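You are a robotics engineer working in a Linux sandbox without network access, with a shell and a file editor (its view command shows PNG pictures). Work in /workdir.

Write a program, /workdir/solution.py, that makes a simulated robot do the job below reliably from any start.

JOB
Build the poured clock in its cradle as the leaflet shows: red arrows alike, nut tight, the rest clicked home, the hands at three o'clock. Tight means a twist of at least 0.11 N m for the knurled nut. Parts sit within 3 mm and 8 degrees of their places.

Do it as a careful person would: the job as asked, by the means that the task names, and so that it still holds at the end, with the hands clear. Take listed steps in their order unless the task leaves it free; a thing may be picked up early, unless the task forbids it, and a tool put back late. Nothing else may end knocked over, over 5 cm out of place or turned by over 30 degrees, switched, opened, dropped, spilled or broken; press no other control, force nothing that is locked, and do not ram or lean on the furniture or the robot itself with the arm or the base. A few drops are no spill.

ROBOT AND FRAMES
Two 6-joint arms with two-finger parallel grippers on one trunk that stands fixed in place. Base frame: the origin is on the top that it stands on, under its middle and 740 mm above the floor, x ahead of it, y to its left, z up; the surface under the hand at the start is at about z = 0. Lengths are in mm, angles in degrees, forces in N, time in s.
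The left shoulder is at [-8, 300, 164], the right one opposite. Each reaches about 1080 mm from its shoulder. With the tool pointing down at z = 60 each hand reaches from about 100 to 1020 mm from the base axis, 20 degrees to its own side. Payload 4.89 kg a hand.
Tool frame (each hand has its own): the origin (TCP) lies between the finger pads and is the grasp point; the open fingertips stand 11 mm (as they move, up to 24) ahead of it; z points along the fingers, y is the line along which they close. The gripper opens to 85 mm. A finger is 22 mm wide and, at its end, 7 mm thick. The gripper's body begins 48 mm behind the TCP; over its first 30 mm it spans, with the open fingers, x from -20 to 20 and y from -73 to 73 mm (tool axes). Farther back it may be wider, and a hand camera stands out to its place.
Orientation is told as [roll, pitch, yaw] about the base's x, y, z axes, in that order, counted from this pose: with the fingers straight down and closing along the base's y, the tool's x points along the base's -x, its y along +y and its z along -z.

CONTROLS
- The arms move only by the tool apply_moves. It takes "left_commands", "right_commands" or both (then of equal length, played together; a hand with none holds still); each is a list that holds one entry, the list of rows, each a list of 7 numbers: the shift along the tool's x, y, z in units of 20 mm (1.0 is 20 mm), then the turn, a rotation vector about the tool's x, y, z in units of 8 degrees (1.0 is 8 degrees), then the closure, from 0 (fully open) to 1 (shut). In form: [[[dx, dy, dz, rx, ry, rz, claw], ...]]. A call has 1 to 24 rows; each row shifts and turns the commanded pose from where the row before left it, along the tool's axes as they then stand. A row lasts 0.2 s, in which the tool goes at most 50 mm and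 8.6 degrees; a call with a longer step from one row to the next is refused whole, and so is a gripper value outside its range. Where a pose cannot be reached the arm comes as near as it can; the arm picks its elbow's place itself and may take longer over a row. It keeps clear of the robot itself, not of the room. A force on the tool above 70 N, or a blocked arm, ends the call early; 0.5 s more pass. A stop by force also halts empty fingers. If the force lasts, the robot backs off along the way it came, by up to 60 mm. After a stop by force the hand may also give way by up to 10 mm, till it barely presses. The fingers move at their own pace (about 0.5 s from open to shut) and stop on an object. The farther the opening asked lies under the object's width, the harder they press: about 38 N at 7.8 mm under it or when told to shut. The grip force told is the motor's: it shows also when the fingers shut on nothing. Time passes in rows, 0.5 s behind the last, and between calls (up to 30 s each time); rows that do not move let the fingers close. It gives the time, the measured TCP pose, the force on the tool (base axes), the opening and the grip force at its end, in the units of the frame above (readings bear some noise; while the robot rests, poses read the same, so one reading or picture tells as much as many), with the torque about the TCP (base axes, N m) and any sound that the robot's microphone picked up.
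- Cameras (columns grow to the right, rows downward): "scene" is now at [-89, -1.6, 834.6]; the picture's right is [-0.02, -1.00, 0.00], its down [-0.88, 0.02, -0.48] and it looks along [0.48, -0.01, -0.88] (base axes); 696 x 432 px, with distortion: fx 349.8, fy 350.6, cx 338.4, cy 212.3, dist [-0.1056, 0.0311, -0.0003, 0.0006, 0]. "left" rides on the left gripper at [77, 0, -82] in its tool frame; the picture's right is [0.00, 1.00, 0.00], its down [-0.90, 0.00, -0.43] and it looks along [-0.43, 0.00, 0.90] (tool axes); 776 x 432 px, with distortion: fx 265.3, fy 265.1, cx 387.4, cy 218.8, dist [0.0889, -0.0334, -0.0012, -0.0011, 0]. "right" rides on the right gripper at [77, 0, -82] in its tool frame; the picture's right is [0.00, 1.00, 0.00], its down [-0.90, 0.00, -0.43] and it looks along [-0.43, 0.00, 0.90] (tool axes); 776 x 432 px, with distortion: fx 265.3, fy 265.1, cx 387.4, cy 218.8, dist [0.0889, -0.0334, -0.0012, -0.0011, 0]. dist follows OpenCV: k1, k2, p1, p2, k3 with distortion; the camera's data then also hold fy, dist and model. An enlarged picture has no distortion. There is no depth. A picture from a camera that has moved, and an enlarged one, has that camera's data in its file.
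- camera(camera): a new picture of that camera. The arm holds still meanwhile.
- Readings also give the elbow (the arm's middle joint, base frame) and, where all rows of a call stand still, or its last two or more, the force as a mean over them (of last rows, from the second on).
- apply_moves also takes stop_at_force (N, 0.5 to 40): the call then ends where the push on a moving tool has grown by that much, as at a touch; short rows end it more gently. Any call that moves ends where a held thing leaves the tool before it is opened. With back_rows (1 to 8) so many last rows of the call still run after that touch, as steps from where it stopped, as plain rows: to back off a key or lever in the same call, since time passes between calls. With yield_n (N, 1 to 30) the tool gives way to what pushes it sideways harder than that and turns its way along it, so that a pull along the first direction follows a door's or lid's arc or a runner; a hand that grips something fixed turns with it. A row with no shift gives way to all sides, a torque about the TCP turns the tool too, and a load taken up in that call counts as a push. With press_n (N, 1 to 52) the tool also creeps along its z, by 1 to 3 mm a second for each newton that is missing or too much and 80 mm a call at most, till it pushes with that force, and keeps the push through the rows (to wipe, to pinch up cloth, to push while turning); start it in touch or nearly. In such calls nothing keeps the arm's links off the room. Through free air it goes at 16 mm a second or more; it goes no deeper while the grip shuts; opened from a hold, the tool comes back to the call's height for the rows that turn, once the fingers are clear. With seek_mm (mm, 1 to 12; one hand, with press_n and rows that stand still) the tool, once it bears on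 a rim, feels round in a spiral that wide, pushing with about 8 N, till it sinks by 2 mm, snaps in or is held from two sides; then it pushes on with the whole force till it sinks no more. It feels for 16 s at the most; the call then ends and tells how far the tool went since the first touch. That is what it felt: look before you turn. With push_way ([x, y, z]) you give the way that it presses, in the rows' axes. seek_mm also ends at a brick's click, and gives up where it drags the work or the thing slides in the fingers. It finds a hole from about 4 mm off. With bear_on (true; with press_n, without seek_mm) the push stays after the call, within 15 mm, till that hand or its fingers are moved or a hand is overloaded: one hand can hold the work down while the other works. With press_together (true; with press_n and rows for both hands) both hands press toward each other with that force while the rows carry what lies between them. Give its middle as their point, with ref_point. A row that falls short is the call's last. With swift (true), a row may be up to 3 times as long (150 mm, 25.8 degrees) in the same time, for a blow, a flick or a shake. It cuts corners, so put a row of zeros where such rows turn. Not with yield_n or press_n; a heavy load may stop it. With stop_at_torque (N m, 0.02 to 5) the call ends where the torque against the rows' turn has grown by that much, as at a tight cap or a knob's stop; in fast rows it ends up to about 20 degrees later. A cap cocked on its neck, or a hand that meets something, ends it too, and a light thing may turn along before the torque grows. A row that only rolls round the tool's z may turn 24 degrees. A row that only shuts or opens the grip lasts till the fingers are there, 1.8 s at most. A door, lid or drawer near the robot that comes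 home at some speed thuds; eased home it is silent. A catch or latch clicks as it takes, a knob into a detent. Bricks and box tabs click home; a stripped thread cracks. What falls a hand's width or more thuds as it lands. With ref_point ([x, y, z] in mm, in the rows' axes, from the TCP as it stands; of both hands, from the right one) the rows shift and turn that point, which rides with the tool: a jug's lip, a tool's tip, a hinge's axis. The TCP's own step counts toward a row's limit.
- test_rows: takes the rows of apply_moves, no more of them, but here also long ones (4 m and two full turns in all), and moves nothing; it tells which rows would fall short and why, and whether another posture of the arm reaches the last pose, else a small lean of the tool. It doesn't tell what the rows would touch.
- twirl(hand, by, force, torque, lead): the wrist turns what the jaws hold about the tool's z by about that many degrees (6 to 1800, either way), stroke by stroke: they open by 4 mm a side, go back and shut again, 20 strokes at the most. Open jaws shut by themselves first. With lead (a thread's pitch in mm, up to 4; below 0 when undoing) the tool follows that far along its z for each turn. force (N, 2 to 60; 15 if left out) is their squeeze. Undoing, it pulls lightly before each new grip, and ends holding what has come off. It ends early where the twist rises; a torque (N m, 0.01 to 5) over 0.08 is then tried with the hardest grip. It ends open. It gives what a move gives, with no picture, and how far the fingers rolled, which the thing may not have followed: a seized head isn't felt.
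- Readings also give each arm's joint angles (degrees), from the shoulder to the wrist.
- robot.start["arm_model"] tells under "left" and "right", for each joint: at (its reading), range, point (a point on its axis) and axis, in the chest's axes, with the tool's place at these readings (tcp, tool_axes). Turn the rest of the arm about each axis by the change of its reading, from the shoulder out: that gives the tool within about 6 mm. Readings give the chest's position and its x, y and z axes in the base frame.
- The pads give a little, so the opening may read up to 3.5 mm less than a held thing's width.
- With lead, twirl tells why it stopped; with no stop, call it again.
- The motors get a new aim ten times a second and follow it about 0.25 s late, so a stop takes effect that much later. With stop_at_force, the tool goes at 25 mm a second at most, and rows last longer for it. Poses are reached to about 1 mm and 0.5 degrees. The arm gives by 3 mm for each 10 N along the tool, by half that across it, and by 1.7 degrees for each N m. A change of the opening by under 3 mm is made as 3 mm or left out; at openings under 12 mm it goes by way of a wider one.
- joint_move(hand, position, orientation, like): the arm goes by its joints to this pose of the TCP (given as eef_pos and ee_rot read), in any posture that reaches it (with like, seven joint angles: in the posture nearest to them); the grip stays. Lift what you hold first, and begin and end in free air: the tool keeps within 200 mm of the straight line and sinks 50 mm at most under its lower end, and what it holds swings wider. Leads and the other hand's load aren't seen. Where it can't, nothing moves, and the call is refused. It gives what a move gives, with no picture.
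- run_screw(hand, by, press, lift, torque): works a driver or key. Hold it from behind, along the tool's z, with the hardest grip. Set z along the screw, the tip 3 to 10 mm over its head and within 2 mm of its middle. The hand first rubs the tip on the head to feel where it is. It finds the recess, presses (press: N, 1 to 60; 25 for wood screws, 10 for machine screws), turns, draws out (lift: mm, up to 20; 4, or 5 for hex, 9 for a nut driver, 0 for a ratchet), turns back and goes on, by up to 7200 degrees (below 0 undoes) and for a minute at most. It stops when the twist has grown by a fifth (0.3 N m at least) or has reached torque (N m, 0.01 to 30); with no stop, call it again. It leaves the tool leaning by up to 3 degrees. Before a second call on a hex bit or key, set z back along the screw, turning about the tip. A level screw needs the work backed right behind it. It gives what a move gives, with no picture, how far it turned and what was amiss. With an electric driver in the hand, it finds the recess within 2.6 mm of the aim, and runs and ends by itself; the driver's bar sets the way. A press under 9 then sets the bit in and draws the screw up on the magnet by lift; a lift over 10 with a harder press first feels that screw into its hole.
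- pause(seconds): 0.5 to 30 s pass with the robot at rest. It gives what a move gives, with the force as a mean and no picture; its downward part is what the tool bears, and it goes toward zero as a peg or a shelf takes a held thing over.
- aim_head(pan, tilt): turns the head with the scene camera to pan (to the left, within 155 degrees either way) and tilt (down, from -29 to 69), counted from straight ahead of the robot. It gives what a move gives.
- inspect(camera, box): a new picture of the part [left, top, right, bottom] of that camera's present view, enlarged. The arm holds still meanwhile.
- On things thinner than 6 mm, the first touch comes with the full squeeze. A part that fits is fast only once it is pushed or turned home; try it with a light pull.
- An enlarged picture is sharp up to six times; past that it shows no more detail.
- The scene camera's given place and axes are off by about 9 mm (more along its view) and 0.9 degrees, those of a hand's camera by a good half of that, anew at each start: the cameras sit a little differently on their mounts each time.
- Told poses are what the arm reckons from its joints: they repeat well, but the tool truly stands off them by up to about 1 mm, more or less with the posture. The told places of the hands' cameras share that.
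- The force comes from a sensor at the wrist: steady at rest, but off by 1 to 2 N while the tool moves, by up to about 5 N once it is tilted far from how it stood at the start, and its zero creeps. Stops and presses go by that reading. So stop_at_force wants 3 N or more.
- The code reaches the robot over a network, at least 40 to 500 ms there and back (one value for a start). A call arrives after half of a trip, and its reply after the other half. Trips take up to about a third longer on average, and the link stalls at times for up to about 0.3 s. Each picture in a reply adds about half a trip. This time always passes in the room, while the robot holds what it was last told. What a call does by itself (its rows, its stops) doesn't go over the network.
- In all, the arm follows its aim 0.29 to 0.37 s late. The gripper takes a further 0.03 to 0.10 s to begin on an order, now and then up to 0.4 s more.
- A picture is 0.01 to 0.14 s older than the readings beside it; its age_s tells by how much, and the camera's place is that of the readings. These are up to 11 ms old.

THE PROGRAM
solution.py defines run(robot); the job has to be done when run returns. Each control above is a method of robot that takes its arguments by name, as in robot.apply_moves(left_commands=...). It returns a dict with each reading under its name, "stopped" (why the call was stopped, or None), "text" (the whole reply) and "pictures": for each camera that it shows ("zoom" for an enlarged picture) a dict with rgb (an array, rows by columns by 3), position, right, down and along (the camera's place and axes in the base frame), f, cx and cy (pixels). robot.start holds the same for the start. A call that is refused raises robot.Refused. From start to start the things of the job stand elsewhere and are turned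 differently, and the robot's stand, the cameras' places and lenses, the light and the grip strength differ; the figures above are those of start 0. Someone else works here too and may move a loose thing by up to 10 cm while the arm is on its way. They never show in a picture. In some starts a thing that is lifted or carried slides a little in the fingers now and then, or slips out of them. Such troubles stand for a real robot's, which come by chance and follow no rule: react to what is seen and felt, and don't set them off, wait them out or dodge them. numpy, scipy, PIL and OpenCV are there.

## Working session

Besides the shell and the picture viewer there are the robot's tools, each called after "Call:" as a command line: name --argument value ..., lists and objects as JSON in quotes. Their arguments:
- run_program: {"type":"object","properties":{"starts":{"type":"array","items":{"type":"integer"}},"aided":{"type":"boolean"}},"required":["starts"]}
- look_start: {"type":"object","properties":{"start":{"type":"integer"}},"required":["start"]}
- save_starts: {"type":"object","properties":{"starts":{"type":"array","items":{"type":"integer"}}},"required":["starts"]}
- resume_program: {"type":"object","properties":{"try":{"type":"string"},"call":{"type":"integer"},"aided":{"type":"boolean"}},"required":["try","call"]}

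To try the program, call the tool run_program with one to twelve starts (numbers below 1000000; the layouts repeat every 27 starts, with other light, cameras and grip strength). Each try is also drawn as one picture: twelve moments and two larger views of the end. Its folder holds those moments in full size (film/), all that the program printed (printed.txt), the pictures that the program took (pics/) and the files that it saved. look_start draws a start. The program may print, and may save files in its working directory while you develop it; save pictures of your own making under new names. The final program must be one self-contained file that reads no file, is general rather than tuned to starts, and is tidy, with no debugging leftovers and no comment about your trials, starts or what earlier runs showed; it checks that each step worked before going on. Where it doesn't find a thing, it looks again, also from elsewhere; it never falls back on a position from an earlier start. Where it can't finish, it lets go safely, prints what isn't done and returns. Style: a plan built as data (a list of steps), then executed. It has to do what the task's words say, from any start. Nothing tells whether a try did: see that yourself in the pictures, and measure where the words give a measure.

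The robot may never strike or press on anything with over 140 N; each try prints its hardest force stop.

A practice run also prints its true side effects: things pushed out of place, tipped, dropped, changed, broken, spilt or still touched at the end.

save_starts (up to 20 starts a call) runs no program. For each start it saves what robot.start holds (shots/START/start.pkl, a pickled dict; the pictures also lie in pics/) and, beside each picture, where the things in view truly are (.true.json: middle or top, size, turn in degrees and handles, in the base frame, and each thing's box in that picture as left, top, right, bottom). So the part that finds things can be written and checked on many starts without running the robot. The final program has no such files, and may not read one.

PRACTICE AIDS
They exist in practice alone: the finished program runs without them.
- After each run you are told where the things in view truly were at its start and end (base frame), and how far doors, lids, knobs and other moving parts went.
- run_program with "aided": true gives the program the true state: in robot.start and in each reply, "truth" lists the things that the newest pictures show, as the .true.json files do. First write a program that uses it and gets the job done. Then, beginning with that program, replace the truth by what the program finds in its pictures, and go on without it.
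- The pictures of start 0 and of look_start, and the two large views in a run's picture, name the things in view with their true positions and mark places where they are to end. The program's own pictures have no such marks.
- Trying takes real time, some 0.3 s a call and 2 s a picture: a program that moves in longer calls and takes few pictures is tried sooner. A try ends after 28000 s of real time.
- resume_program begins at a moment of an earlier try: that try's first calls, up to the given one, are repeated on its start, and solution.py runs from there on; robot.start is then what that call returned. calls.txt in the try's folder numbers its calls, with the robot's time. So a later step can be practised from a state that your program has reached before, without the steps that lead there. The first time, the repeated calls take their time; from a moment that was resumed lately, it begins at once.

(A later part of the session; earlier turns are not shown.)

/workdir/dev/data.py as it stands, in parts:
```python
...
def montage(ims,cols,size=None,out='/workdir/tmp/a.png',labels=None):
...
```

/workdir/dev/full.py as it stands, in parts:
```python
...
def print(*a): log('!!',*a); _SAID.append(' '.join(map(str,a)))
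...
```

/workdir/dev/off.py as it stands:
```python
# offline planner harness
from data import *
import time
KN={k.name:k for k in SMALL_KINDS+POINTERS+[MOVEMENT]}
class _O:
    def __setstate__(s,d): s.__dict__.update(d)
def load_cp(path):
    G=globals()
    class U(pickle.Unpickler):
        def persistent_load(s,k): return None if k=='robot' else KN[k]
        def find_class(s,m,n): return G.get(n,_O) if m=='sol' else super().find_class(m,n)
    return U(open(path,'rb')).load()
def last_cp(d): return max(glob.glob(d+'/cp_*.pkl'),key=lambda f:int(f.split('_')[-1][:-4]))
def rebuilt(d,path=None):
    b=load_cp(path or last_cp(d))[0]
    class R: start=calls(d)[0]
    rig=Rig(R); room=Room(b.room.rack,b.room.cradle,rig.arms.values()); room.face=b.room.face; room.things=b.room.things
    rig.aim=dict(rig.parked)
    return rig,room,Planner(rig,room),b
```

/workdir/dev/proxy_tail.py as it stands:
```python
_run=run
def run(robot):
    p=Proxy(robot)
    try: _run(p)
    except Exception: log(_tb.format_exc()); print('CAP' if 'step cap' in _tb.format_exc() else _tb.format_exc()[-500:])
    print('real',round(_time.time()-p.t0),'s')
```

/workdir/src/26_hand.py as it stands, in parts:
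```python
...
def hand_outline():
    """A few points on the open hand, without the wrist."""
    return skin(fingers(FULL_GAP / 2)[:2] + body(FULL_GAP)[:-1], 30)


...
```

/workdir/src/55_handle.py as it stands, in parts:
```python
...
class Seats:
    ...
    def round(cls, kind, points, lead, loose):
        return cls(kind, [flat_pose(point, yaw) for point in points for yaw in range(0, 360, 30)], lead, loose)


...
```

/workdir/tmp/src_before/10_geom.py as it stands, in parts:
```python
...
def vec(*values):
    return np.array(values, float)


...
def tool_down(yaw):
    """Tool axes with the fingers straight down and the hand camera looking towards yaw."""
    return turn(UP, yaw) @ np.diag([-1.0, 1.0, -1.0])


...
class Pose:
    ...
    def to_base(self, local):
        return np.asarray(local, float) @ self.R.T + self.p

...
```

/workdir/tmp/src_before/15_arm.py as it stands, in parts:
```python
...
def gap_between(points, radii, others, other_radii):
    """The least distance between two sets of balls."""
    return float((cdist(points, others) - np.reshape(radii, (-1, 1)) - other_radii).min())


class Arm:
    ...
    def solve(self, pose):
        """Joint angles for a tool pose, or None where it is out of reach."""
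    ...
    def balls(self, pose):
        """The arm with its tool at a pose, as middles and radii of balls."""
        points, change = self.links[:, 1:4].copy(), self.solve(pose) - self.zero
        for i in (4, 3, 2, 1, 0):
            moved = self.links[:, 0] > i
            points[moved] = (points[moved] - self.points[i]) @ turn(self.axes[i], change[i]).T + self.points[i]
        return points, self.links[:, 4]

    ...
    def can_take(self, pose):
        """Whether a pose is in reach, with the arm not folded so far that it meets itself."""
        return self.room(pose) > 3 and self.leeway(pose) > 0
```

```bash
cd /workdir; cat src/45_scout* src/60_build*
```

```text
# ---------------------------------------------------------------- looking for things

class Scout:
    """Takes the hand cameras round the table and keeps the model of the room up to date."""

    HIGH = [vec(10, 0, 245)]
    OVER_CLOCK = [vec(45, 0, 170)]
    CLOSE = [vec(25, -50, 100), vec(25, 50, 100)]

    def __init__(self, rig):
        self.rig = rig
        self.room = None
        self.rounds = 0
        self.side = 0.0
        self.leads = []
        self.nothing_at = []

    def overview(self, tilt):
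        """A picture of the table from the head, with the arms out of its way."""
        rig = self.rig
        for hand in HANDS:
            rig.park(hand)
        rig.call("aim_head", pan=0, tilt=tilt)
        rig.lens["scene"] = View.of(rig.call("camera", camera="scene")["pictures"]["scene"])
        return rig.look("scene", vec(330, 0, 0), 1.7)

    def find_fixtures(self):
        """Finds rack and cradle, and on the way how the hand cameras truly sit."""
        for tilt in (64, 58, 69):
            view = self.overview(tilt)
            rack = rack_in(view, flat_pose(vec(300, -100, RACK_TOP), 0), (220, 380), 1.4)[0]
            if rack is not None:
                break
        else:
            raise Trouble("the rack does not show")
        centre = cradle_in(view, flat_pose(at_height(rack.to_base(vec(30, 230, 0)), PLATE_TOP), 0), 90)
        rig, sightings = self.rig, []
        rig.tall = Room(rack, flat_pose(at_height(centre, 0), rack.yaw), []).tall
        for hand in HANDS:
            rig.park(OTHER[hand])
            sightings += self.sight_rack(hand, rack)
        mounts, rack = adjust_mounts(sightings, rack)
        rig.correction.update(mounts)
        self.room = Room(rack, flat_pose(at_height(centre, 0), rack.yaw), rig.arms.values())
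        cradles = []
        for yaw in (90, -90, 0, 180):
            hand, _ = self.stand_over(at_height(centre, 50), self.OVER_CLOCK, yaw)
            cradles += filter(None, [cradle_from(rig.look(hand, centre, 1.2), centre)])
            if len(cradles) == 2:
                self.room = Room(rack, between(*cradles, 0.5), rig.arms.values())
                return self.find_leaflet()
        raise Trouble("the cradle does not show clearly")

    def find_leaflet(self):
        """Narrows the space that is kept clear for the leaflet to where it truly stands."""
        rig, room = self.rig, self.room
        around = flat_pose(room.cradle.to_base(vec(190, -25, 0)), room.cradle.yaw)
        for yaw in (0, 30):
            hand, _ = self.stand_over(around.to_base(vec(-100, 0, 0)), self.HIGH, yaw)
            if foot := leaflet_in(rig.look(hand, around.p, 1.1), around):
                room.leaflet = leaflet_at(foot, LEAFLET_HALF + 6)
                break
        rig.tall = room.tall

    def sight_rack(self, hand, rack):
        sightings = []
        for yaw, pitch, height in ((90, 0, 135), (0, 0, 110), (0, 20, 140), (-90, 0, 135), (-180, 0, 110),
                                   (-45, 0, 120), (45, 20, 150), (135, -20, 120), (-135, 20, 150)):
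            pose = holding(vec(45, 0, height), rack.p, tool_axes(yaw * SIDE[hand], pitch))
            path = len(sightings) < 5 and self.rig.arms[hand].can_take(pose) and self.rig.route(hand, pose)
            if path:
                self.rig.follow(hand, path, rest=2)
                view = self.rig.look(hand, rack.p, 1.7)
                holes = rack_sighting(view, rack)
                sightings += [(hand, view, *holes)] if holes else []
        if len(sightings) < 3:
            raise Trouble(f"the {hand} camera does not see the rack's holes")
        return sightings

    def stand_over(self, point, offsets, yaw=0.0):
        """Brings a hand to the first of some poses that have a point at these offsets, in as plain sight as can be."""
        rig, choices = self.rig, []
        for (rank, hand), pitch, swing in product(enumerate(rig.by_nearness(point)), (0, 20, 40), range(-180, 180, 30)):
            poses = [holding(offset, point, tool_axes(yaw + swing, pitch)) for offset in offsets]
            hidden = max(self.room.hidden(rig.camera_at(hand, pose).camera.p, point + circle(5, 6)) for pose in poses)
            choices.append((1500 * hidden + 350 * rank + 3.5 * pitch + abs(swing), hand, poses))
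        choices.sort(key=lambda choice: choice[0])
        for _, hand, poses in islice((choice for choice in choices if self.suits(*choice[1:])), 16):
            rig.park(OTHER[hand])
            if path := rig.route(hand, poses[0], poses[1:]):
                rig.follow(hand, path, rest=2)
                return hand, poses
        raise Trouble(f"no camera gets a view of {point.round()}")

    def suits(self, hand, poses):
        solids, points = self.room.walls + [self.room.table], hand_skin(round(self.rig.gap(hand)), 10)
        return all(self.rig.reaches(hand, pose, solids) and clearance(solids, pose.to_base(points)).min() > 15 for pose in poses)

    def find_face(self):
        """Measures the face where it was last seen, else wherever it is near the cradle."""
        room = self.room
        places = [room.face.p] if room.face else []
        places += [room.cradle.to_base(vec(x, y, FACE_TOP)) for x, y in ((20, 260), (-120, 330), (60, 420), (0, 0), (-120, -150), (60, -250))]
        for place, yaw in product(places, (0, -60)):
            known = room.face is not None and place is room.face.p
            hand, _ = self.stand_over(place, self.OVER_CLOCK, yaw)
            view = self.rig.look(hand, place, 1.3 if known else 1.0)
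            rough = face_in(view, flat_pose(place, 0), 130 if known else 240, 1.0 if known else 1.3)
            if rough is None:
                continue
            if apart(rough.p, place) > 25 or not known:
                hand, _ = self.stand_over(rough.p, self.OVER_CLOCK, yaw)
                view = self.rig.look(hand, rough.p, 1.3)
            face, rings = face_from_rings([view], rough)
            if rings >= 6 and (face := by_arrow(view, face)):
                room.face = face
                return face
        raise Trouble("the face is nowhere to be seen")

    def find_face_by_markers(self):
        """Measures the face in the cradle by its four large markers."""
        hand, _ = self.stand_over(self.room.face.p, self.OVER_CLOCK, self.side)
        face = face_from_markers(self.rig.look(hand, self.room.face.p, 1.3), self.room.face)
        if face is None:
            raise Trouble("the large markers do not all show in their places")
        self.room.shift_face(face)
        return face

    def find_socket(self, hand, point):
        """Where a socket is now, as the face can turn a little on the shaft and with the movement in its nest."""
        face, ring = self.room.face, ring_near(self.rig.look(hand, point, 3.0), flat_pose(point, 0))
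        if ring is None:
            return point
        self.room.shift_face(face.turned(turn(UP, bearing(ring - face.p) - bearing(point - face.p)), face.p))
        return ring

    def find_blade(self, hand, hub):
        """By how much a hand of the clock is turned away from a pose over the face; None if it does not show."""
        return blade_in(self.rig.look(hand, hub.to_base(vec(30, 0, 0)), 2.0), hub)

    def scan(self, hand, centre, zoom, reach=400.0):
        """Brings the list of loose parts up to date for what a hand's camera sees from where it is."""
        rig, room = self.rig, self.room
        view, own = rig.look(hand, centre, zoom), [Solid.box(rig.pose(hand), *spans) for spans in fingers(rig.gap(hand))]
        on_face = centre[2] > FACE_TOP - 3
        sweep = Sweep.of_face(view, room, own) if on_face else Sweep.of_table(view, centre, room, own)
        room.things = [thing for thing in room.things if not sweep.misses(thing)]
        for thing in room.things:
            sweep.hide(thing.solids)
        for blobs in sweep.blobs():
            point, kinds = blobs[0].point, room.still_loose([kind for blob in blobs for kind in blob.kinds])
            if not kinds or not room.within(point) or apart(point, centre) > reach:
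                continue
            size = 2 * max(kind.reach for kind in kinds) + 45
            close = rig.look(hand, point, np.clip(1.63 * norm(point - view.camera.p) / size, 1, 6))
            for blob in blobs:
                if thing := identify(room, [close], blob):
                    room.add(thing)
                    sweep.hide(thing.solids)
                    break

    def survey_spots(self):
        """Places to look at, one round over the table; each round looks from another side and between the last."""
        cradle, odd = self.room.cradle.p, self.rounds % 2
        rows = [(cradle[0] + 90 - 60 * odd, (130, -110, -380)), (cradle[0] - 120 - 60 * odd, (-380, -110, 130))]
        spots = [vec(x, cradle[1] + y + (130 * odd if y > 0 else -60 * odd), 0) for x, ys in rows for y in ys]
        return spots + [vec(50 - 50 * odd, 170, 0), vec(50 - 50 * odd, -170, 0)]

    def survey(self, done=lambda: False):
        """Goes once round the table, or until what is wanted has turned up."""
        yaw, spots = (0, 100, -100, 180)[self.rounds % 4], self.survey_spots()
        self.rounds += not done()
        for spot in sorted(spots, key=lambda spot: self.rig.by_nearness(spot)[0]):
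            if done():
                return
            try:
                hand, _ = self.stand_over(spot, self.HIGH, yaw)
            except Trouble:
                continue
            self.scan(hand, spot, 1.4)

    def look_round(self, point, yaws):
        """Scans a place from several sides."""
        for yaw in yaws:
            with suppress(Trouble):
                hand, _ = self.stand_over(at_height(point, max(point[2], 50)), self.OVER_CLOCK, yaw)
                self.scan(hand, point, 1.2)

    def examine(self, thing):
        """Looks closely from two sides at a part and at what lies round it; None if it is not there."""
        rig, room, middle = self.rig, self.room, thing.middle
        long = thing.kind not in SMALL_KINDS
        side = self.side + 110 * self.letdowns(thing)
        hand, poses = self.stand_over(middle, [offset + long * 30 * UP for offset in self.CLOSE], side)
        zoom = 2.2 if long else 4.0
        views = [rig.look(hand, middle, zoom)]
        rig.move(hand, poses[1], rest=2)
        views.append(rig.look(hand, middle, zoom))
        room.forget(thing)
        kinds = [MOVEMENT] if thing.kind is MOVEMENT else POINTERS if long else SMALL_KINDS
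        found = identify(room, views[::-1], Blob(middle, kinds, thing.pose.yaw + np.arange(-8, 9, 4) if long else None))
        if found:
            room.add(found)
        else:
            self.nothing_at.append(middle)
        self.scan(hand, middle, 1.2, thing.kind.reach + 70 if found else 400)
        return found and room.add(found)

    def letdowns(self, thing):
        """How often a close look has found nothing where a part now seems to be."""
        return sum(norm(point - thing.middle) < 10 for point in self.nothing_at)

    def still_there(self, hand, thing):
        """Whether a hand's camera sees a part where it was measured, or at least cannot tell."""
        kind, view = thing.kind, self.rig.look(hand, thing.middle, 4.0 if thing.kind in SMALL_KINDS else 2.0)
        if self.room.hidden(view.camera.p, thing.middle + circle(3, 4)):
            return True
        patch = Patch(view, thing.middle, kind.reach + 8, 0.28 * max(1.0, kind.reach / 25))
        fit, pose = refine(kind, thing.pose, [patch], vec(2, 2, 0.3, 1, 1, 10))
        return fit > 0.7 * thing.fit and norm(pose.to_base(kind.middle) - thing.middle) < 2

    def each(self, wanted):
        """Yields the wanted ones of the parts that are known, one after the other and freshly measured."""
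        done = []
        for _ in range(16):
            things = [thing for thing in self.room.things if wanted(thing) and thing not in done and self.letdowns(thing) < 3]
            if not things:
                return
            done.append(min(things, key=lambda thing: (self.letdowns(thing), thing.sure, -thing.fit)))
            try:
                done.append(self.examine(done[-1]))
            except Trouble:
                continue
            if done[-1] and wanted(done[-1]):
                yield done[-1]

    def search(self, kind):
        """Looks for a part of a kind: where one was lost, among those that may have been mistaken, then all round."""
        def known():
            return any(thing.kind is kind and not self.letdowns(thing) for thing in self.room.things)

        while self.leads and not known():
            lead = self.leads.pop()
            for place in [at_height(lead, 0), self.room.face.p][::1 if apart(lead, self.room.face.p) > FACE_RADIUS else -1]:
                self.look_round(place, (yaw for yaw in (self.side, self.side + 150) if not known()))
        if not known():
            list(self.each(lambda thing: not thing.sure and thing.kind.colour == kind.colour and not known()))
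        self.survey(known)
        self.look_round(self.room.face.p, [self.side] * (not known()))


# ---------------------------------------------------------------- the job

PIN_TOP, THREAD_START = 100.5, 78.0
HOME_HEIGHT = {WASHER: FACE_TOP, NUT: 72.0, HOUR_HAND: 82.0, MINUTE_HAND: 89.0, CAP: 95.5}
NUT_TORQUE = 0.16


class Builder:
    """The steps of the job. Each checks its own result, raises Trouble if that is wanting, and can be taken up again."""

    def __init__(self, robot):
        self.rig = Rig(robot)
        self.scout = Scout(self.rig)
        self.room = self.handler = None
        self.free_sockets = {LARGE: [0, 3, 6, 9], SMALL: [1, 2, 4, 5, 7, 8, 10, 11]}

    def look_round(self):
        self.scout.find_fixtures()
        self.room, self.handler = self.scout.room, Handler(self.rig, self.scout)
        self.room.drying_block = [Solid.rod(self.scout.find_face(), 0, 0, 52, -FACE_TOP, -FACE_THICKNESS)]
        self.scout.survey()

    def clear_cradle(self):
        """Moves aside the parts that the face would cover; looks longer while the kit is not all accounted for."""
        centre, empty_looks = self.room.cradle.p, 0

        def covered_later(thing):
            return thing.kind is not MOVEMENT and apart(thing.middle, centre) < CLOCK_ZONE

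        for look in range(7):
            self.scout.look_round(centre, self.scout.side + 30 * look + vec(45, 135, -135, -45))
            moved = {thing: self.handler.work_free(thing) for thing in self.scout.each(covered_later)}
            if any(moved.values()):
                continue
            if any(apart(thing.middle, centre) < PLATE_RADIUS + 5 for thing in moved):
                break
            empty_looks += 1
            if self.room.complete or empty_looks > 1:
                return
        raise Trouble("a part cannot be got out of the cradle")

    def seat_movement(self):
        cradle = self.room.cradle
        poses = [flat_pose(at_height(cradle.p, NEST_FLOOR), cradle.yaw + turned) for turned in (0, 90, 180, 270)]
        self.lay_in(Seats(MOVEMENT, poses, 18, 3), gap=24)

    def lay_face(self):
        goal = flat_pose(at_height(self.room.cradle.p, FACE_TOP), self.room.cradle.yaw)
        for _ in range(4):
            face = self.scout.find_face()
            if apart(face.p, goal.p) < 3 and abs(wrap(face.yaw - goal.yaw)) < 3.5:
                return
            FaceCarry(self.rig, self.handler.planner, face, goal).run()
            self.room.face = goal
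        raise Trouble("the face does not lie as the cradle's arrow shows")

    def thread_washer(self):
        self.lay_in(Seats.round(WASHER, [self.on_shaft(FACE_TOP)], PIN_TOP + 5 - FACE_TOP, 5), gap=13)

    def screw_nut(self):
        rig, home = self.rig, flat_pose(self.on_shaft(HOME_HEIGHT[NUT]), 0)
        self.place(Seats.round(NUT, [self.on_shaft(THREAD_START)], PIN_TOP + 5 - THREAD_START, 2.5))
        for _ in range(5):
            hand, above = self.feel_top(NUT, home, 12, lead=25)
            if not -2.3 < above < 10:
                rig.withdraw(hand, 30 * UP)
                self.give_up_seat(NUT)
            hand = self.come_down(home.p + (max(above, 0) + 3) * UP, NUT.width, 30, lead=25)
            tight = rig.twirl(hand, float(np.clip(360 * (above + 1), 360, 1100)), NUT_TORQUE, lead=1.0)
            rig.withdraw(hand, 30 * UP)
            if tight and abs(above) < 2:
                return self.note(NUT, home)
        raise Trouble("the nut does not get tight")

    def measure_face(self):
        if apart(self.scout.find_face().p, self.room.cradle.p) > 3:
            raise Trouble("the face has shifted in the cradle")

    def square_face(self):
        """Turns the face back by its six o'clock marker if it has crept round on the shaft."""
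        rig, cradle = self.rig, self.room.cradle
        for limit in (2.5, 2.5, 4, 6):
            face = self.scout.find_face_by_markers()
            if abs(wrap(face.yaw - cradle.yaw)) < limit:
                return
            marker, goal = (flat_pose(face.p, yaw).to_base(SOCKETS[6]) for yaw in (face.yaw, cradle.yaw))
            hand = self.come_down(marker + 2.5 * UP, 24, 24, lead=15, yaws=[cradle.yaw])
            rig.touch(hand, rig.aim[hand].shifted(goal - marker + 3 * unit(goal - marker)), force=10, step=1.5)
            rig.move(hand, rig.aim[hand].shifted(-2 * unit(goal - marker)))
            rig.withdraw(hand, 30 * UP)
        raise Trouble("the face does not turn back to where the arrows are alike")

    def set_marker(self, kind):
        sockets = {i: self.room.face.to_base(SOCKETS[i]) for i in self.free_sockets[kind]}
        home = self.click_in(Seats.round(kind, sockets.values(), PEG + 6, 4), gap=0)
        self.free_sockets[kind].remove(min(sockets, key=lambda i: apart(sockets[i], home.p)))

    def set_hand(self, kind, hour):
        home = flat_pose(self.on_shaft(HOME_HEIGHT[kind]), self.room.face.yaw - 30 * hour)
        if self.room.still_loose([kind]):
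            self.click_in(Seats(kind, [home], PIN_TOP + 5 - home.p[2], 4), gap=8)
        hand, _ = self.scout.stand_over(home.p, self.scout.OVER_CLOCK, self.scout.side)
        askew = self.scout.find_blade(hand, home)
        if askew is None or abs(askew) > 7:
            raise Trouble(f"the {kind.name} does not point at {hour}")

    def set_cap(self):
        self.click_in(Seats.round(CAP, [self.on_shaft(HOME_HEIGHT[CAP])], 10, 2.6), gap=0)

    def stand_back(self):
        for hand in HANDS:
            self.rig.park(hand)

    def on_shaft(self, height):
        return at_height(self.room.face.p, height)

    def note(self, kind, home):
        self.room.fitted.append(Thing(kind, home))
        self.handler.entered = None
        return home

    def give_up_seat(self, kind):
        """Has a part that is not where it was put looked for again."""
        self.scout.leads.append(self.handler.entered.p)
        self.handler.entered = None
        raise Trouble(f"the {kind.name} is not in its seat")

    def place(self, seats, force=0):
        """Fetches a part, lowers it into a seat and lets go, unless an earlier try may have left it there; tells where."""
        if self.handler.entered is None:
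            hand = self.handler.fetch(seats)
            self.handler.insert(hand, seats)
            if force and not self.rig.clicked:
                self.rig.press(hand, force)
                self.rig.press(hand, 3, rows=5)
            self.handler.let_go(hand)
        return self.handler.entered

    def lay_in(self, seats, gap):
        """Places a part and feels with fingertips that stand a gap apart whether it lies right down."""
        home = self.place(seats)
        hand, above = self.feel_top(seats.kind, home, gap, lead=25)
        self.rig.withdraw(hand, 50 * UP)
        return self.note(seats.kind, home) if -1.6 < above < 2.5 else self.give_up_seat(seats.kind)

    def click_in(self, seats, gap):
        """Places a part and, until it clicks, presses on it ever harder with fingertips that stand a gap apart."""
        rig, kind, home = self.rig, seats.kind, self.place(seats, force=14)
        if not rig.clicked:
            hand, above = self.feel_top(kind, home, gap, lead=12)
            for force in (20, 32, 44, 52) if -2.5 < above < 4 else ():
                if not rig.clicked:
                    rig.press(hand, force, rows=10)
            rig.withdraw(hand, 45 * UP)
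        if not rig.clicked:
            hand, above = self.feel_top(kind, home, gap, lead=12)
            rig.withdraw(hand, 20 * UP)
            if not -2.5 < above < 4:
                self.give_up_seat(kind)
            if above > 0.8:
                raise Trouble(f"the {kind.name} has not clicked home")
        return self.note(kind, home)

    def come_down(self, point, width, gap, lead, yaws=(0, 45, -45, 90, -90)):
        """Lowers a hand's fingertips, a gap apart, to where they would be at a point when shut to a width; tells the hand."""
        rig = self.rig
        for hand, yaw in product(sorted(HANDS, key=lambda h: apart(rig.aim[h].p, point)), yaws):
            pose = Pose(point + tip_ahead(width) * UP, tool_down(yaw))
            if rig.arms[hand].can_take(pose):
                rig.park(OTHER[hand])
                if rig.aim[hand].p[2] < pose.p[2] + lead:
                    rig.withdraw(hand, (pose.p[2] + lead - rig.aim[hand].p[2]) * UP)
                if path := rig.route(hand, pose.shifted(lead * UP), [pose]):
                    rig.grip(hand, gap)
                    rig.follow(hand, path, rest=2)
                    rig.settle(hand, pose.shifted(lead * UP))
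                    rig.touch(hand, pose)
                    return hand
        raise Trouble(f"no hand reaches {point.round()}")

    def feel_top(self, kind, home, gap, lead):
        """Brings fingertips down on a part; tells the hand, and how far above its home the part stands."""
        hand = self.come_down(home.p + (kind.height - 3) * UP, gap, gap, lead + 3)
        return hand, self.rig.pose(hand).p[2] - tip_ahead(gap) - home.p[2] - kind.height

    def recover(self):
        """Gets the hands empty and out of the way, and has things looked at from another side next time."""
        self.scout.side = wrap(self.scout.side + 70)
        with suppress(Trouble):
            if self.handler:
                self.handler.empty_hands()
            self.stand_back()


@dataclass
class Step:
    words: str
    action: callable
    arguments: tuple = ()


PLAN = [
    Step("find the cradle, the rack, the face and the loose parts", Builder.look_round),
    Step("move aside what the face would cover", Builder.clear_cradle),
    Step("lay the movement in the nest", Builder.seat_movement),
    Step("lay the face on it, red arrows alike", Builder.lay_face),
    Step("put the washer on the shaft", Builder.thread_washer),
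    Step("screw the nut tight", Builder.screw_nut),
    Step("check that the face has kept its place", Builder.measure_face),
    *[Step(f"click large marker {n + 1} of 4 home", Builder.set_marker, (LARGE,)) for n in range(4)],
    Step("check that the red arrows are still alike", Builder.square_face),
    *[Step(f"click small marker {n + 1} of 8 home", Builder.set_marker, (SMALL,)) for n in range(8)],
    Step("check the red arrows once more", Builder.square_face),
    Step("click the hour hand on, pointing at three", Builder.set_hand, (HOUR_HAND, 3)),
    Step("click the minute hand on, pointing at twelve", Builder.set_hand, (MINUTE_HAND, 12)),
    Step("click the cap on", Builder.set_cap),
    Step("take the hands clear", Builder.stand_back),
]
ATTEMPTS = 8


def carry_out(builder, step):
    """Tries a step until it has worked; tells whether it has."""
    for _ in range(ATTEMPTS):
        try:
            step.action(builder, *step.arguments)
            return True
        except (Trouble, builder.rig.robot.Refused) as trouble:
            print(f"{step.words}: {trouble}")
            builder.recover()
    return False


def run(robot):
    builder = Builder(robot)
    for number, step in enumerate(PLAN):
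        if not carry_out(builder, step):
            print("Not done:", "; ".join(step.words for step in PLAN[number:]))
            return
    print("The clock is built.")
```

```bash
cd /workdir; ls runs/029_start67 runs/029_start67/film; cat dev/mk.sh dev/st.sh; cat dev/data.py | head -80
```

```text
runs/029_start67:
calls.pkl
calls.txt
cp_0.pkl
cp_1032.pkl
cp_1088.pkl
cp_1315.pkl
cp_159.pkl
cp_269.pkl
cp_298.pkl
cp_331.pkl
cp_363.pkl
cp_444.pkl
cp_449.pkl
cp_489.pkl
cp_522.pkl
cp_552.pkl
cp_606.pkl
cp_611.pkl
cp_658.pkl
cp_706.pkl
cp_751.pkl
cp_811.pkl
film
film.png
ident.pkl
log.txt
pics
printed.txt
solution.py

runs/029_start67/film:
00_0s.png
01_78s.png
02_127s.png
03_249s.png
04_393s.png
05_790s.png
06_976s.png
07_1334s.png
08_1641s.png
09_2250s.png
10_2627s.png
11_2985s.png
#!/bin/bash
# mk.sh ["python dict args for CFG"] [extra files] : dev build of the whole program
cd /workdir; echo "CFG=dict($1)" > tmp/cfg.py; shift
cat src/*.py dev/x1.py dev/proxy_head.py dev/spy.py dev/full.py "$@" tmp/cfg.py dev/proxy_tail.py > solution.py; python3 -m py_compile solution.py
#!/bin/bash
# st.sh DIR [from-step] [to-step] : the main events
awk -v a=${2:-0} -v b=${3:-99} '/^STEP/{on=($2>=a&&$2<=b)} on' $1/log.txt | grep -E '^(STEP|>> (grasp|hand|search|put)|<< (feel|bring|set_a|nudge|exam|find_f|find_b|still_there F)|!!|Traceback)' | sed -e 's/small marker/sm/g; s/large marker/lg/g; s/<< examine/ex/; s/^!! [^:]*:/!!/' | awk '{k=$0; gsub(/[0-9.]+s$/,"",k); if(k!=p) print; p=k}' | cut -c1-${W:-120}
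import pickle,glob,os,sys
exec(''.join(open(f).read() for f in sorted(glob.glob('/workdir/src/*.py'))))
@lru_cache(None)
def calls(d):
    f=open(d+'/calls.pkl','rb'); start=pickle.load(f); C=[]
    while True:
        try: C.append(pickle.load(f))
        except Exception: return start,C
@lru_cache(None)
def picmap(d):
    ns=[c[0] for c in calls(d)[1] if isinstance(c[3],dict) and c[3]['pictures']]
    fs=sorted([f for f in glob.glob(d+'/pics/*.png') if '/000_' not in f],key=lambda f:int(os.path.basename(f).split('_')[0]))
    return dict(zip(ns,fs[-len(ns):] if len(fs)>len(ns) else fs))
def rgb_of(d,n): return cv2.imread(picmap(d)[n])[:,:,::-1].copy()
def dataset(d):
    D,T=pickle.load(open(d+'/data.pkl','rb'))
    for r in D: r['dir']=d
    return D,T
def view_of(r): return View(rgb_of(r['dir'],r['n']),Pose(*r['camera']),r['focal'],r['centre'],np.zeros(5))
def montage(ims,cols,size=None,out='/workdir/tmp/a.png',labels=None):
    size=size or ims[0].shape[1::-1]; L=[]
    for i,im in enumerate(ims):
        im=np.clip(im,0,255).astype(np.uint8)
        if im.ndim==2: im=np.dstack([im]*3)
        im=cv2.resize(im,size,interpolation=cv2.INTER_AREA)[:,:,::-1].copy()
        if labels: cv2.putText(im,str(labels[i]),(3,12),0,0.42,(0,0,0),3); cv2.putText(im,str(labels[i]),(3,12),0,0.42,(255,255,255),1)
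        L.append(im)
    while len(L)%cols: L.append(np.zeros_like(L[0]))
    cv2.imwrite(out,np.vstack([np.hstack(L[i:i+cols]) for i in range(0,len(L),cols)]))
SETS=['/workdir/runs/'+s for s in '011_start0 011_start1 011_start5 011_start9 011_start11 011_start16 011_start20 011_start22 010_start6 010_start12 010_start17 009_start2'.split()]
def calib(d):
    f=d+'/calib.pkl'
    if not os.path.exists(f):
        D,T=dataset(d)
        v=view_of([r for r in D if r['tag']=='scene2'][0])
        rack,_=rack_in(v,flat_pose(vec(300,-100,14),0),(220,380),1.4)
        S=[]
        for r in D:
            if r['tag']=='rack':
                v=view_of(r); s=rack_sighting(v,rack)
                if s: S.append((r['cam'],v,*s))
        m,rack=adjust_mounts(S,rack)
        pickle.dump(({h:(m[h].p,m[h].R) for h in m},rack.p,rack.yaw,len(S)),open(f,'wb'))
    m,p,yaw,n=pickle.load(open(f,'rb'))
    return {h:Pose(*m[h]) for h in m},flat_pose(p,yaw)
def cview(r): return view_of(r).mounted(calib(r['dir'])[0][r['cam']])
def tool_of(r):
    C=[c for c in calls(r['dir'])[1] if c[0]<=r['n'] and isinstance(c[3],dict) and 'time_s' in c[3]][-1][3]; h=r['cam']
    return Pose(np.array(C[h+'_eef_pos'],float),Rotation.from_euler('xyz',C[h+'_ee_rot'],degrees=True).as_matrix()@tool_down(0))
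def draw(im,uv,col=(255,0,255),closed=True,th=1):
    cv2.polylines(im,[np.round(np.asarray(uv)*16).astype(np.int32).reshape(-1,1,2)],closed,col,th,cv2.LINE_AA,4)
np.set_printoptions(suppress=True,linewidth=200,precision=2)
def snapv(d,pat):
    f=sorted(glob.glob(f'{d}/snap_*{pat}.pkl'))[0]; rgb,p,R,fo,ce,H=pickle.load(open(f,'rb'))
    return View(rgb,Pose(p,R),fo,ce,np.zeros(5)),{h:(Pose(*H[h][:2]),H[h][2]) for h in H}
def side_plan(v,c,half,step,gain=1.3,grid=5):
    n=unit(at_height(v.camera.p-c,0)); fr=Pose(c,np.stack([-UP,np.cross(n,-UP),n],1))
    pl=Plan(v,fr,half,step); im=np.clip(pl.rgb*gain,0,255).astype(np.uint8)
    for z in range(-50,150,1):
        r=int(round(pl.pixel(at_height(c,z))[0]))
        cv2.line(im,(0,r),(14 if z%grid==0 else 6,r),(255,0,255),1)
        if z%grid==0: cv2.putText(im,str(z),(16,r+4),0,0.4,(255,0,255),1)
    return pl,im
```

View /workdir/start0/pics/000_scene.png

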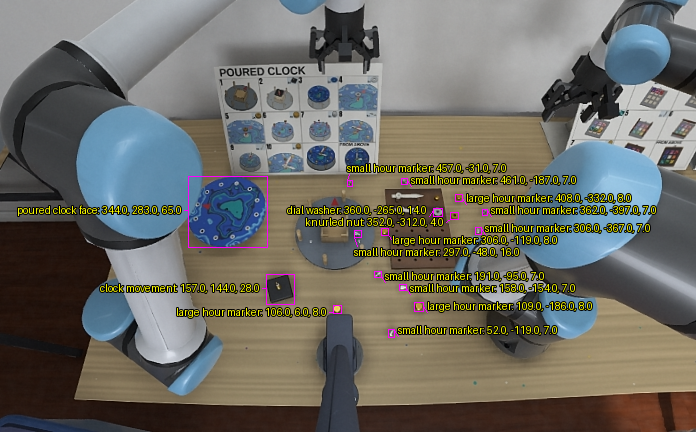

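View /workdir/runs/029_start67/film.png

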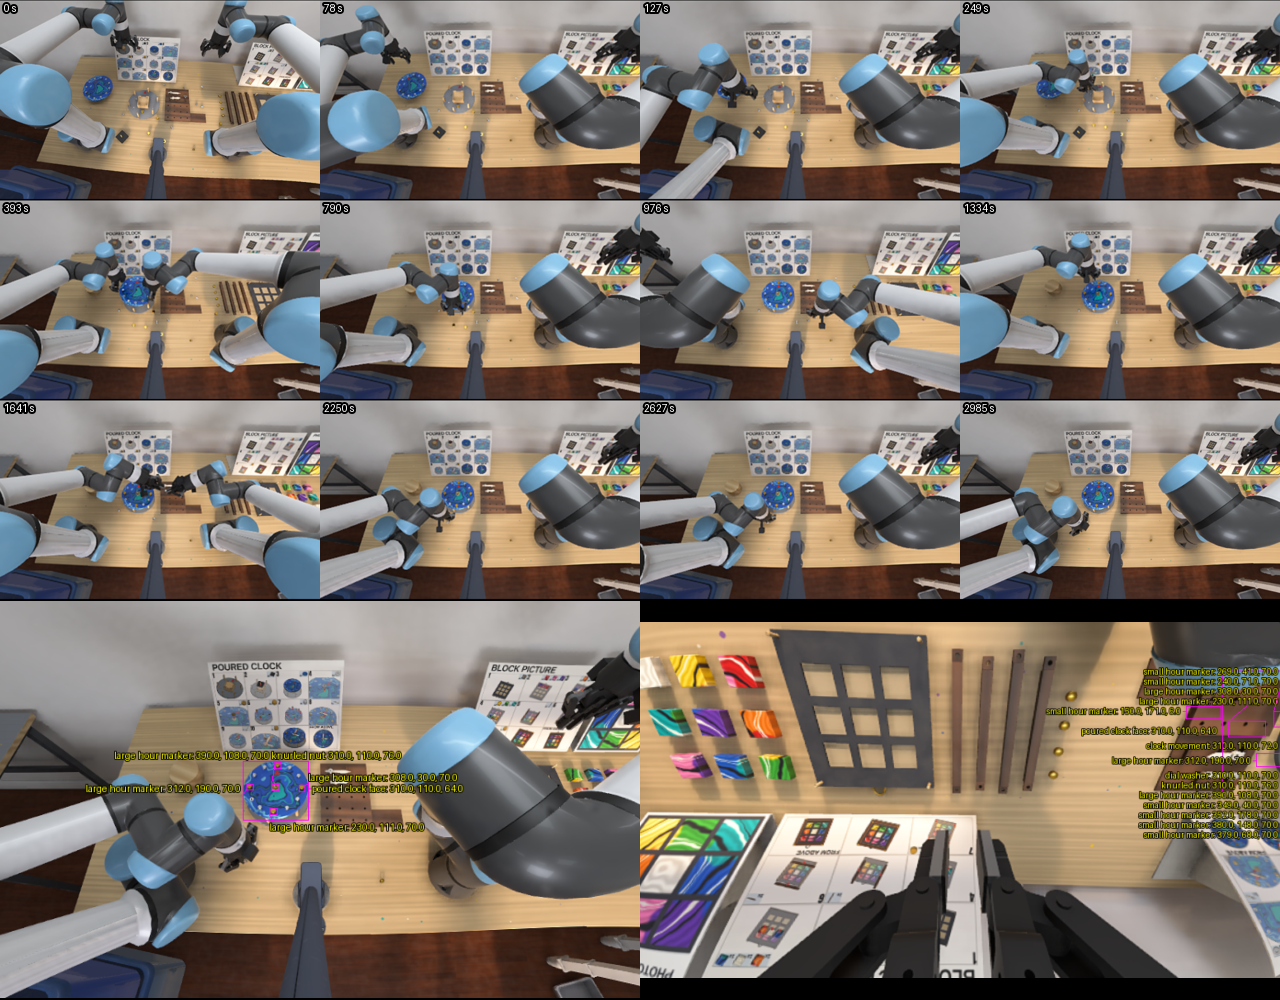

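```bash
cd /workdir/dev; cat > /workdir/tmp/pk.py <<'E'
from off import *
rig,room,pl,b=rebuilt('/workdir/runs/029_start67')
A=rig.arms
pts=[(x,y) for x in range(0,560,50) for y in range(-420,421,40)]
def cache(hand):
    L=[]
    for x,y in pts:
        for yaw in (0,90,-90,180):
            p=Pose(vec(x,y,25),tool_down(yaw))
            if A[hand].can_take(p):
                P,r=A[hand].balls(p); L.append((np.r_[P,p.to_base(hand_outline())],np.r_[r,np.zeros(len(hand_outline()))],(x,y,yaw)))
    return L
C=cache('right'); print(len(C))
for x,y,z in [(330,600,360),(450,600,380),(550,600,400),(550,700,400),(450,800,400),(500,800,400),(350,900,400),(200,950,400),(60,1000,400),(60,900,400),(-100,950,400),(300,1000,400),(450,900,400)]:
    p=Pose(vec(x,y,z),tool_down(0))
    if not A['left'].can_take(p): print(x,y,z,'no'); continue
    B=A['left'].balls(p)
    g=np.array([gap_between(a,r,*B) for a,r,_ in C])
    lk=A['left'].links[:,0]
    print((x,y,z),(g>58).sum(),'elbow',B[0][lk==3][0].round(),'miny',(B[0][:,1]-B[1])[lk>1].min().round(),A['left'].solve(p).round())
E
python3 /workdir/tmp/pk.py 2>&1 || PYTHONPATH=. python3 /workdir/tmp/pk.py
```

```text
Traceback (most recent call last):
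  File "/workdir/tmp/pk.py", line 1, in <module>
    from off import *
ModuleNotFoundError: No module named 'off'Traceback (most recent call last):
  File "/workdir/tmp/pk.py", line 1, in <module>
    from off import *
  File "/workdir/dev/off.py", line 2, in <module>
    from data import *
  File "/workdir/dev/data.py", line 2, in <module>
    exec(''.join(open(f).read() for f in sorted(glob.glob('/workdir/src/*.py'))))
    ~~~~^^^^^^^^^^^^^^^^^^^^^^^^^^^^^^^^^^^^^^^^^^^^^^^^^^^^^^^^^^^^^^^^^^^^^^^^^
  File "<string>", line 12, in <module>
ModuleNotFoundError: No module named 'cv2'
```

```bash
cd /workdir/dev; which python python3; python3 -c "import cv2; print(cv2.__version__)"; python -c "import cv2; print(cv2.__version__)"; echo $PYTHONPATH; PYTHONPATH=$PYTHONPATH:. python3 /workdir/tmp/pk.py
```

```text
/bin/python
/bin/python3
4.12.0
4.12.0
849
(330, 600, 360) 635 elbow [-18. 243. 543.] miny 124.0 [-58. -27. 108.  81.  90. -58.]
(450, 600, 380) 643 elbow [ 19. 344. 581.] miny 202.0 [-43. -11.  95.  84.  90. -43.]
(550, 600, 400) 644 elbow [ 89. 407. 589.] miny 231.0 [-35.   2.  80.  82.  90. -35.]
(550, 700, 400) 634 elbow [122. 442. 585.] miny 245.0 [-44.   8.  73.  82.  90. -43.]
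(450, 800, 400) 648 elbow [104. 440. 587.] miny 277.0 [-59.   5.  77.  82.  90. -59.]
(500, 800, 400) 644 elbow [128. 468. 582.] miny 267.0 [-54.  11.  71.  81.  90. -54.]
(350, 900, 400) 665 elbow [103. 466. 585.] miny 313.0 [-73.   8.  74.  82.  90. -73.]
(200, 950, 400) 687 elbow [ 88. 463. 587.] miny 358.0 [-89.   6.  76.  82.  90. -89.]
(60, 1000, 400) 706 elbow [ 69. 501. 582.] miny 369.0 [-103.   10.   71.   81.   90. -103.]
(60, 900, 400) 711 elbow [ 94. 401. 588.] miny 346.0 [-106.   -4.   86.   82.   90. -106.]
(-100, 950, 400) 727 elbow [ 58. 476. 586.] miny 379.0 [-121.    7.   75.   82.   90. -121.]
(300, 1000, 400) 674 elbow [109. 541. 569.] miny 332.0 [-80.  18.  62.  79.  90. -80.]
(450, 900, 400) 649 elbow [137. 513. 572.] miny 289.0 [-63.  16.  64.  80.  90. -63.]
```

```bash
cd /workdir/dev; cat > /workdir/dev/py <<'E'
#!/bin/bash
cd /workdir/dev; PYTHONPATH=$PYTHONPATH:/workdir/dev python3 "$@"
E
chmod +x py; sed -i 's/^for x,y,z in .*/for x,y,z in [(0,830,600),(-100,800,600),(-100,830,550),(-200,780,600),(-50,880,520),(60,850,550),(-100,880,480),(-300,700,600),(200,850,550)]:/' /workdir/tmp/pk.py; ./py /workdir/tmp/pk.py; cat layouts.py | head -20; cat > /workdir/tmp/m.py <<'E'
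from data import *
montage([cv2.imread(f'/workdir/shots/{s}/pics/000_scene.png')[:,:,::-1] for s in range(1,27,3)],3,(464,288))
E
./py /workdir/tmp/m.py
```

```text
849
(0, 830, 600) 725 elbow [ 87. 426. 589.] miny 371.0 [-117.   -1.   51.   50.   90. -117.]
(-100, 800, 600) 739 elbow [ 86. 431. 589.] miny 376.0 [-132.   -1.   51.   50.   90. -132.]
(-100, 830, 550) 739 elbow [ 91. 425. 589.] miny 370.0 [-129.   -2.   61.   59.   90. -129.]
(-200, 780, 600) 746 elbow [ 56. 456. 588.] miny 390.0 [-143.    3.   46.   50.   90. -143.]
(-50, 880, 520) 726 elbow [ 83. 435. 589.] miny 379.0 [-120.    0.   64.   64.   90. -120.]
(60, 850, 550) 712 elbow [ 94. 403. 588.] miny 348.0 [-108.   -4.   62.   59.   90. -108.]
(-100, 880, 480) 731 elbow [ 82. 435. 589.] miny 380.0 [-125.   -0.   70.   70.   90. -125.]
(-300, 700, 600) 748 elbow [ 34. 459. 587.] miny 395.0 [-159.    5.   44.   49.   90. -159.]
(200, 850, 550) 687 elbow [ 87. 416. 589.] miny 358.0 [-89.  -0.  59.  59.  90. -89.]
# approximate rooms of all layouts from the saved truth
import json
TK={'small hour marker':SMALL,'large hour marker':LARGE,'knurled nut':NUT,'dial washer':WASHER,'centre cap':CAP,'clock movement':MOVEMENT}
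def layout(s):
    T={}
    for f in glob.glob(f'/workdir/shots/{s}/pics/*.true.json'):
        j=json.load(open(f)); j=j if isinstance(j,list) else j.get('things',j)
        for t in j: T[(t['name'],tuple(t['centre']))]=t
    return list(T.values())
```

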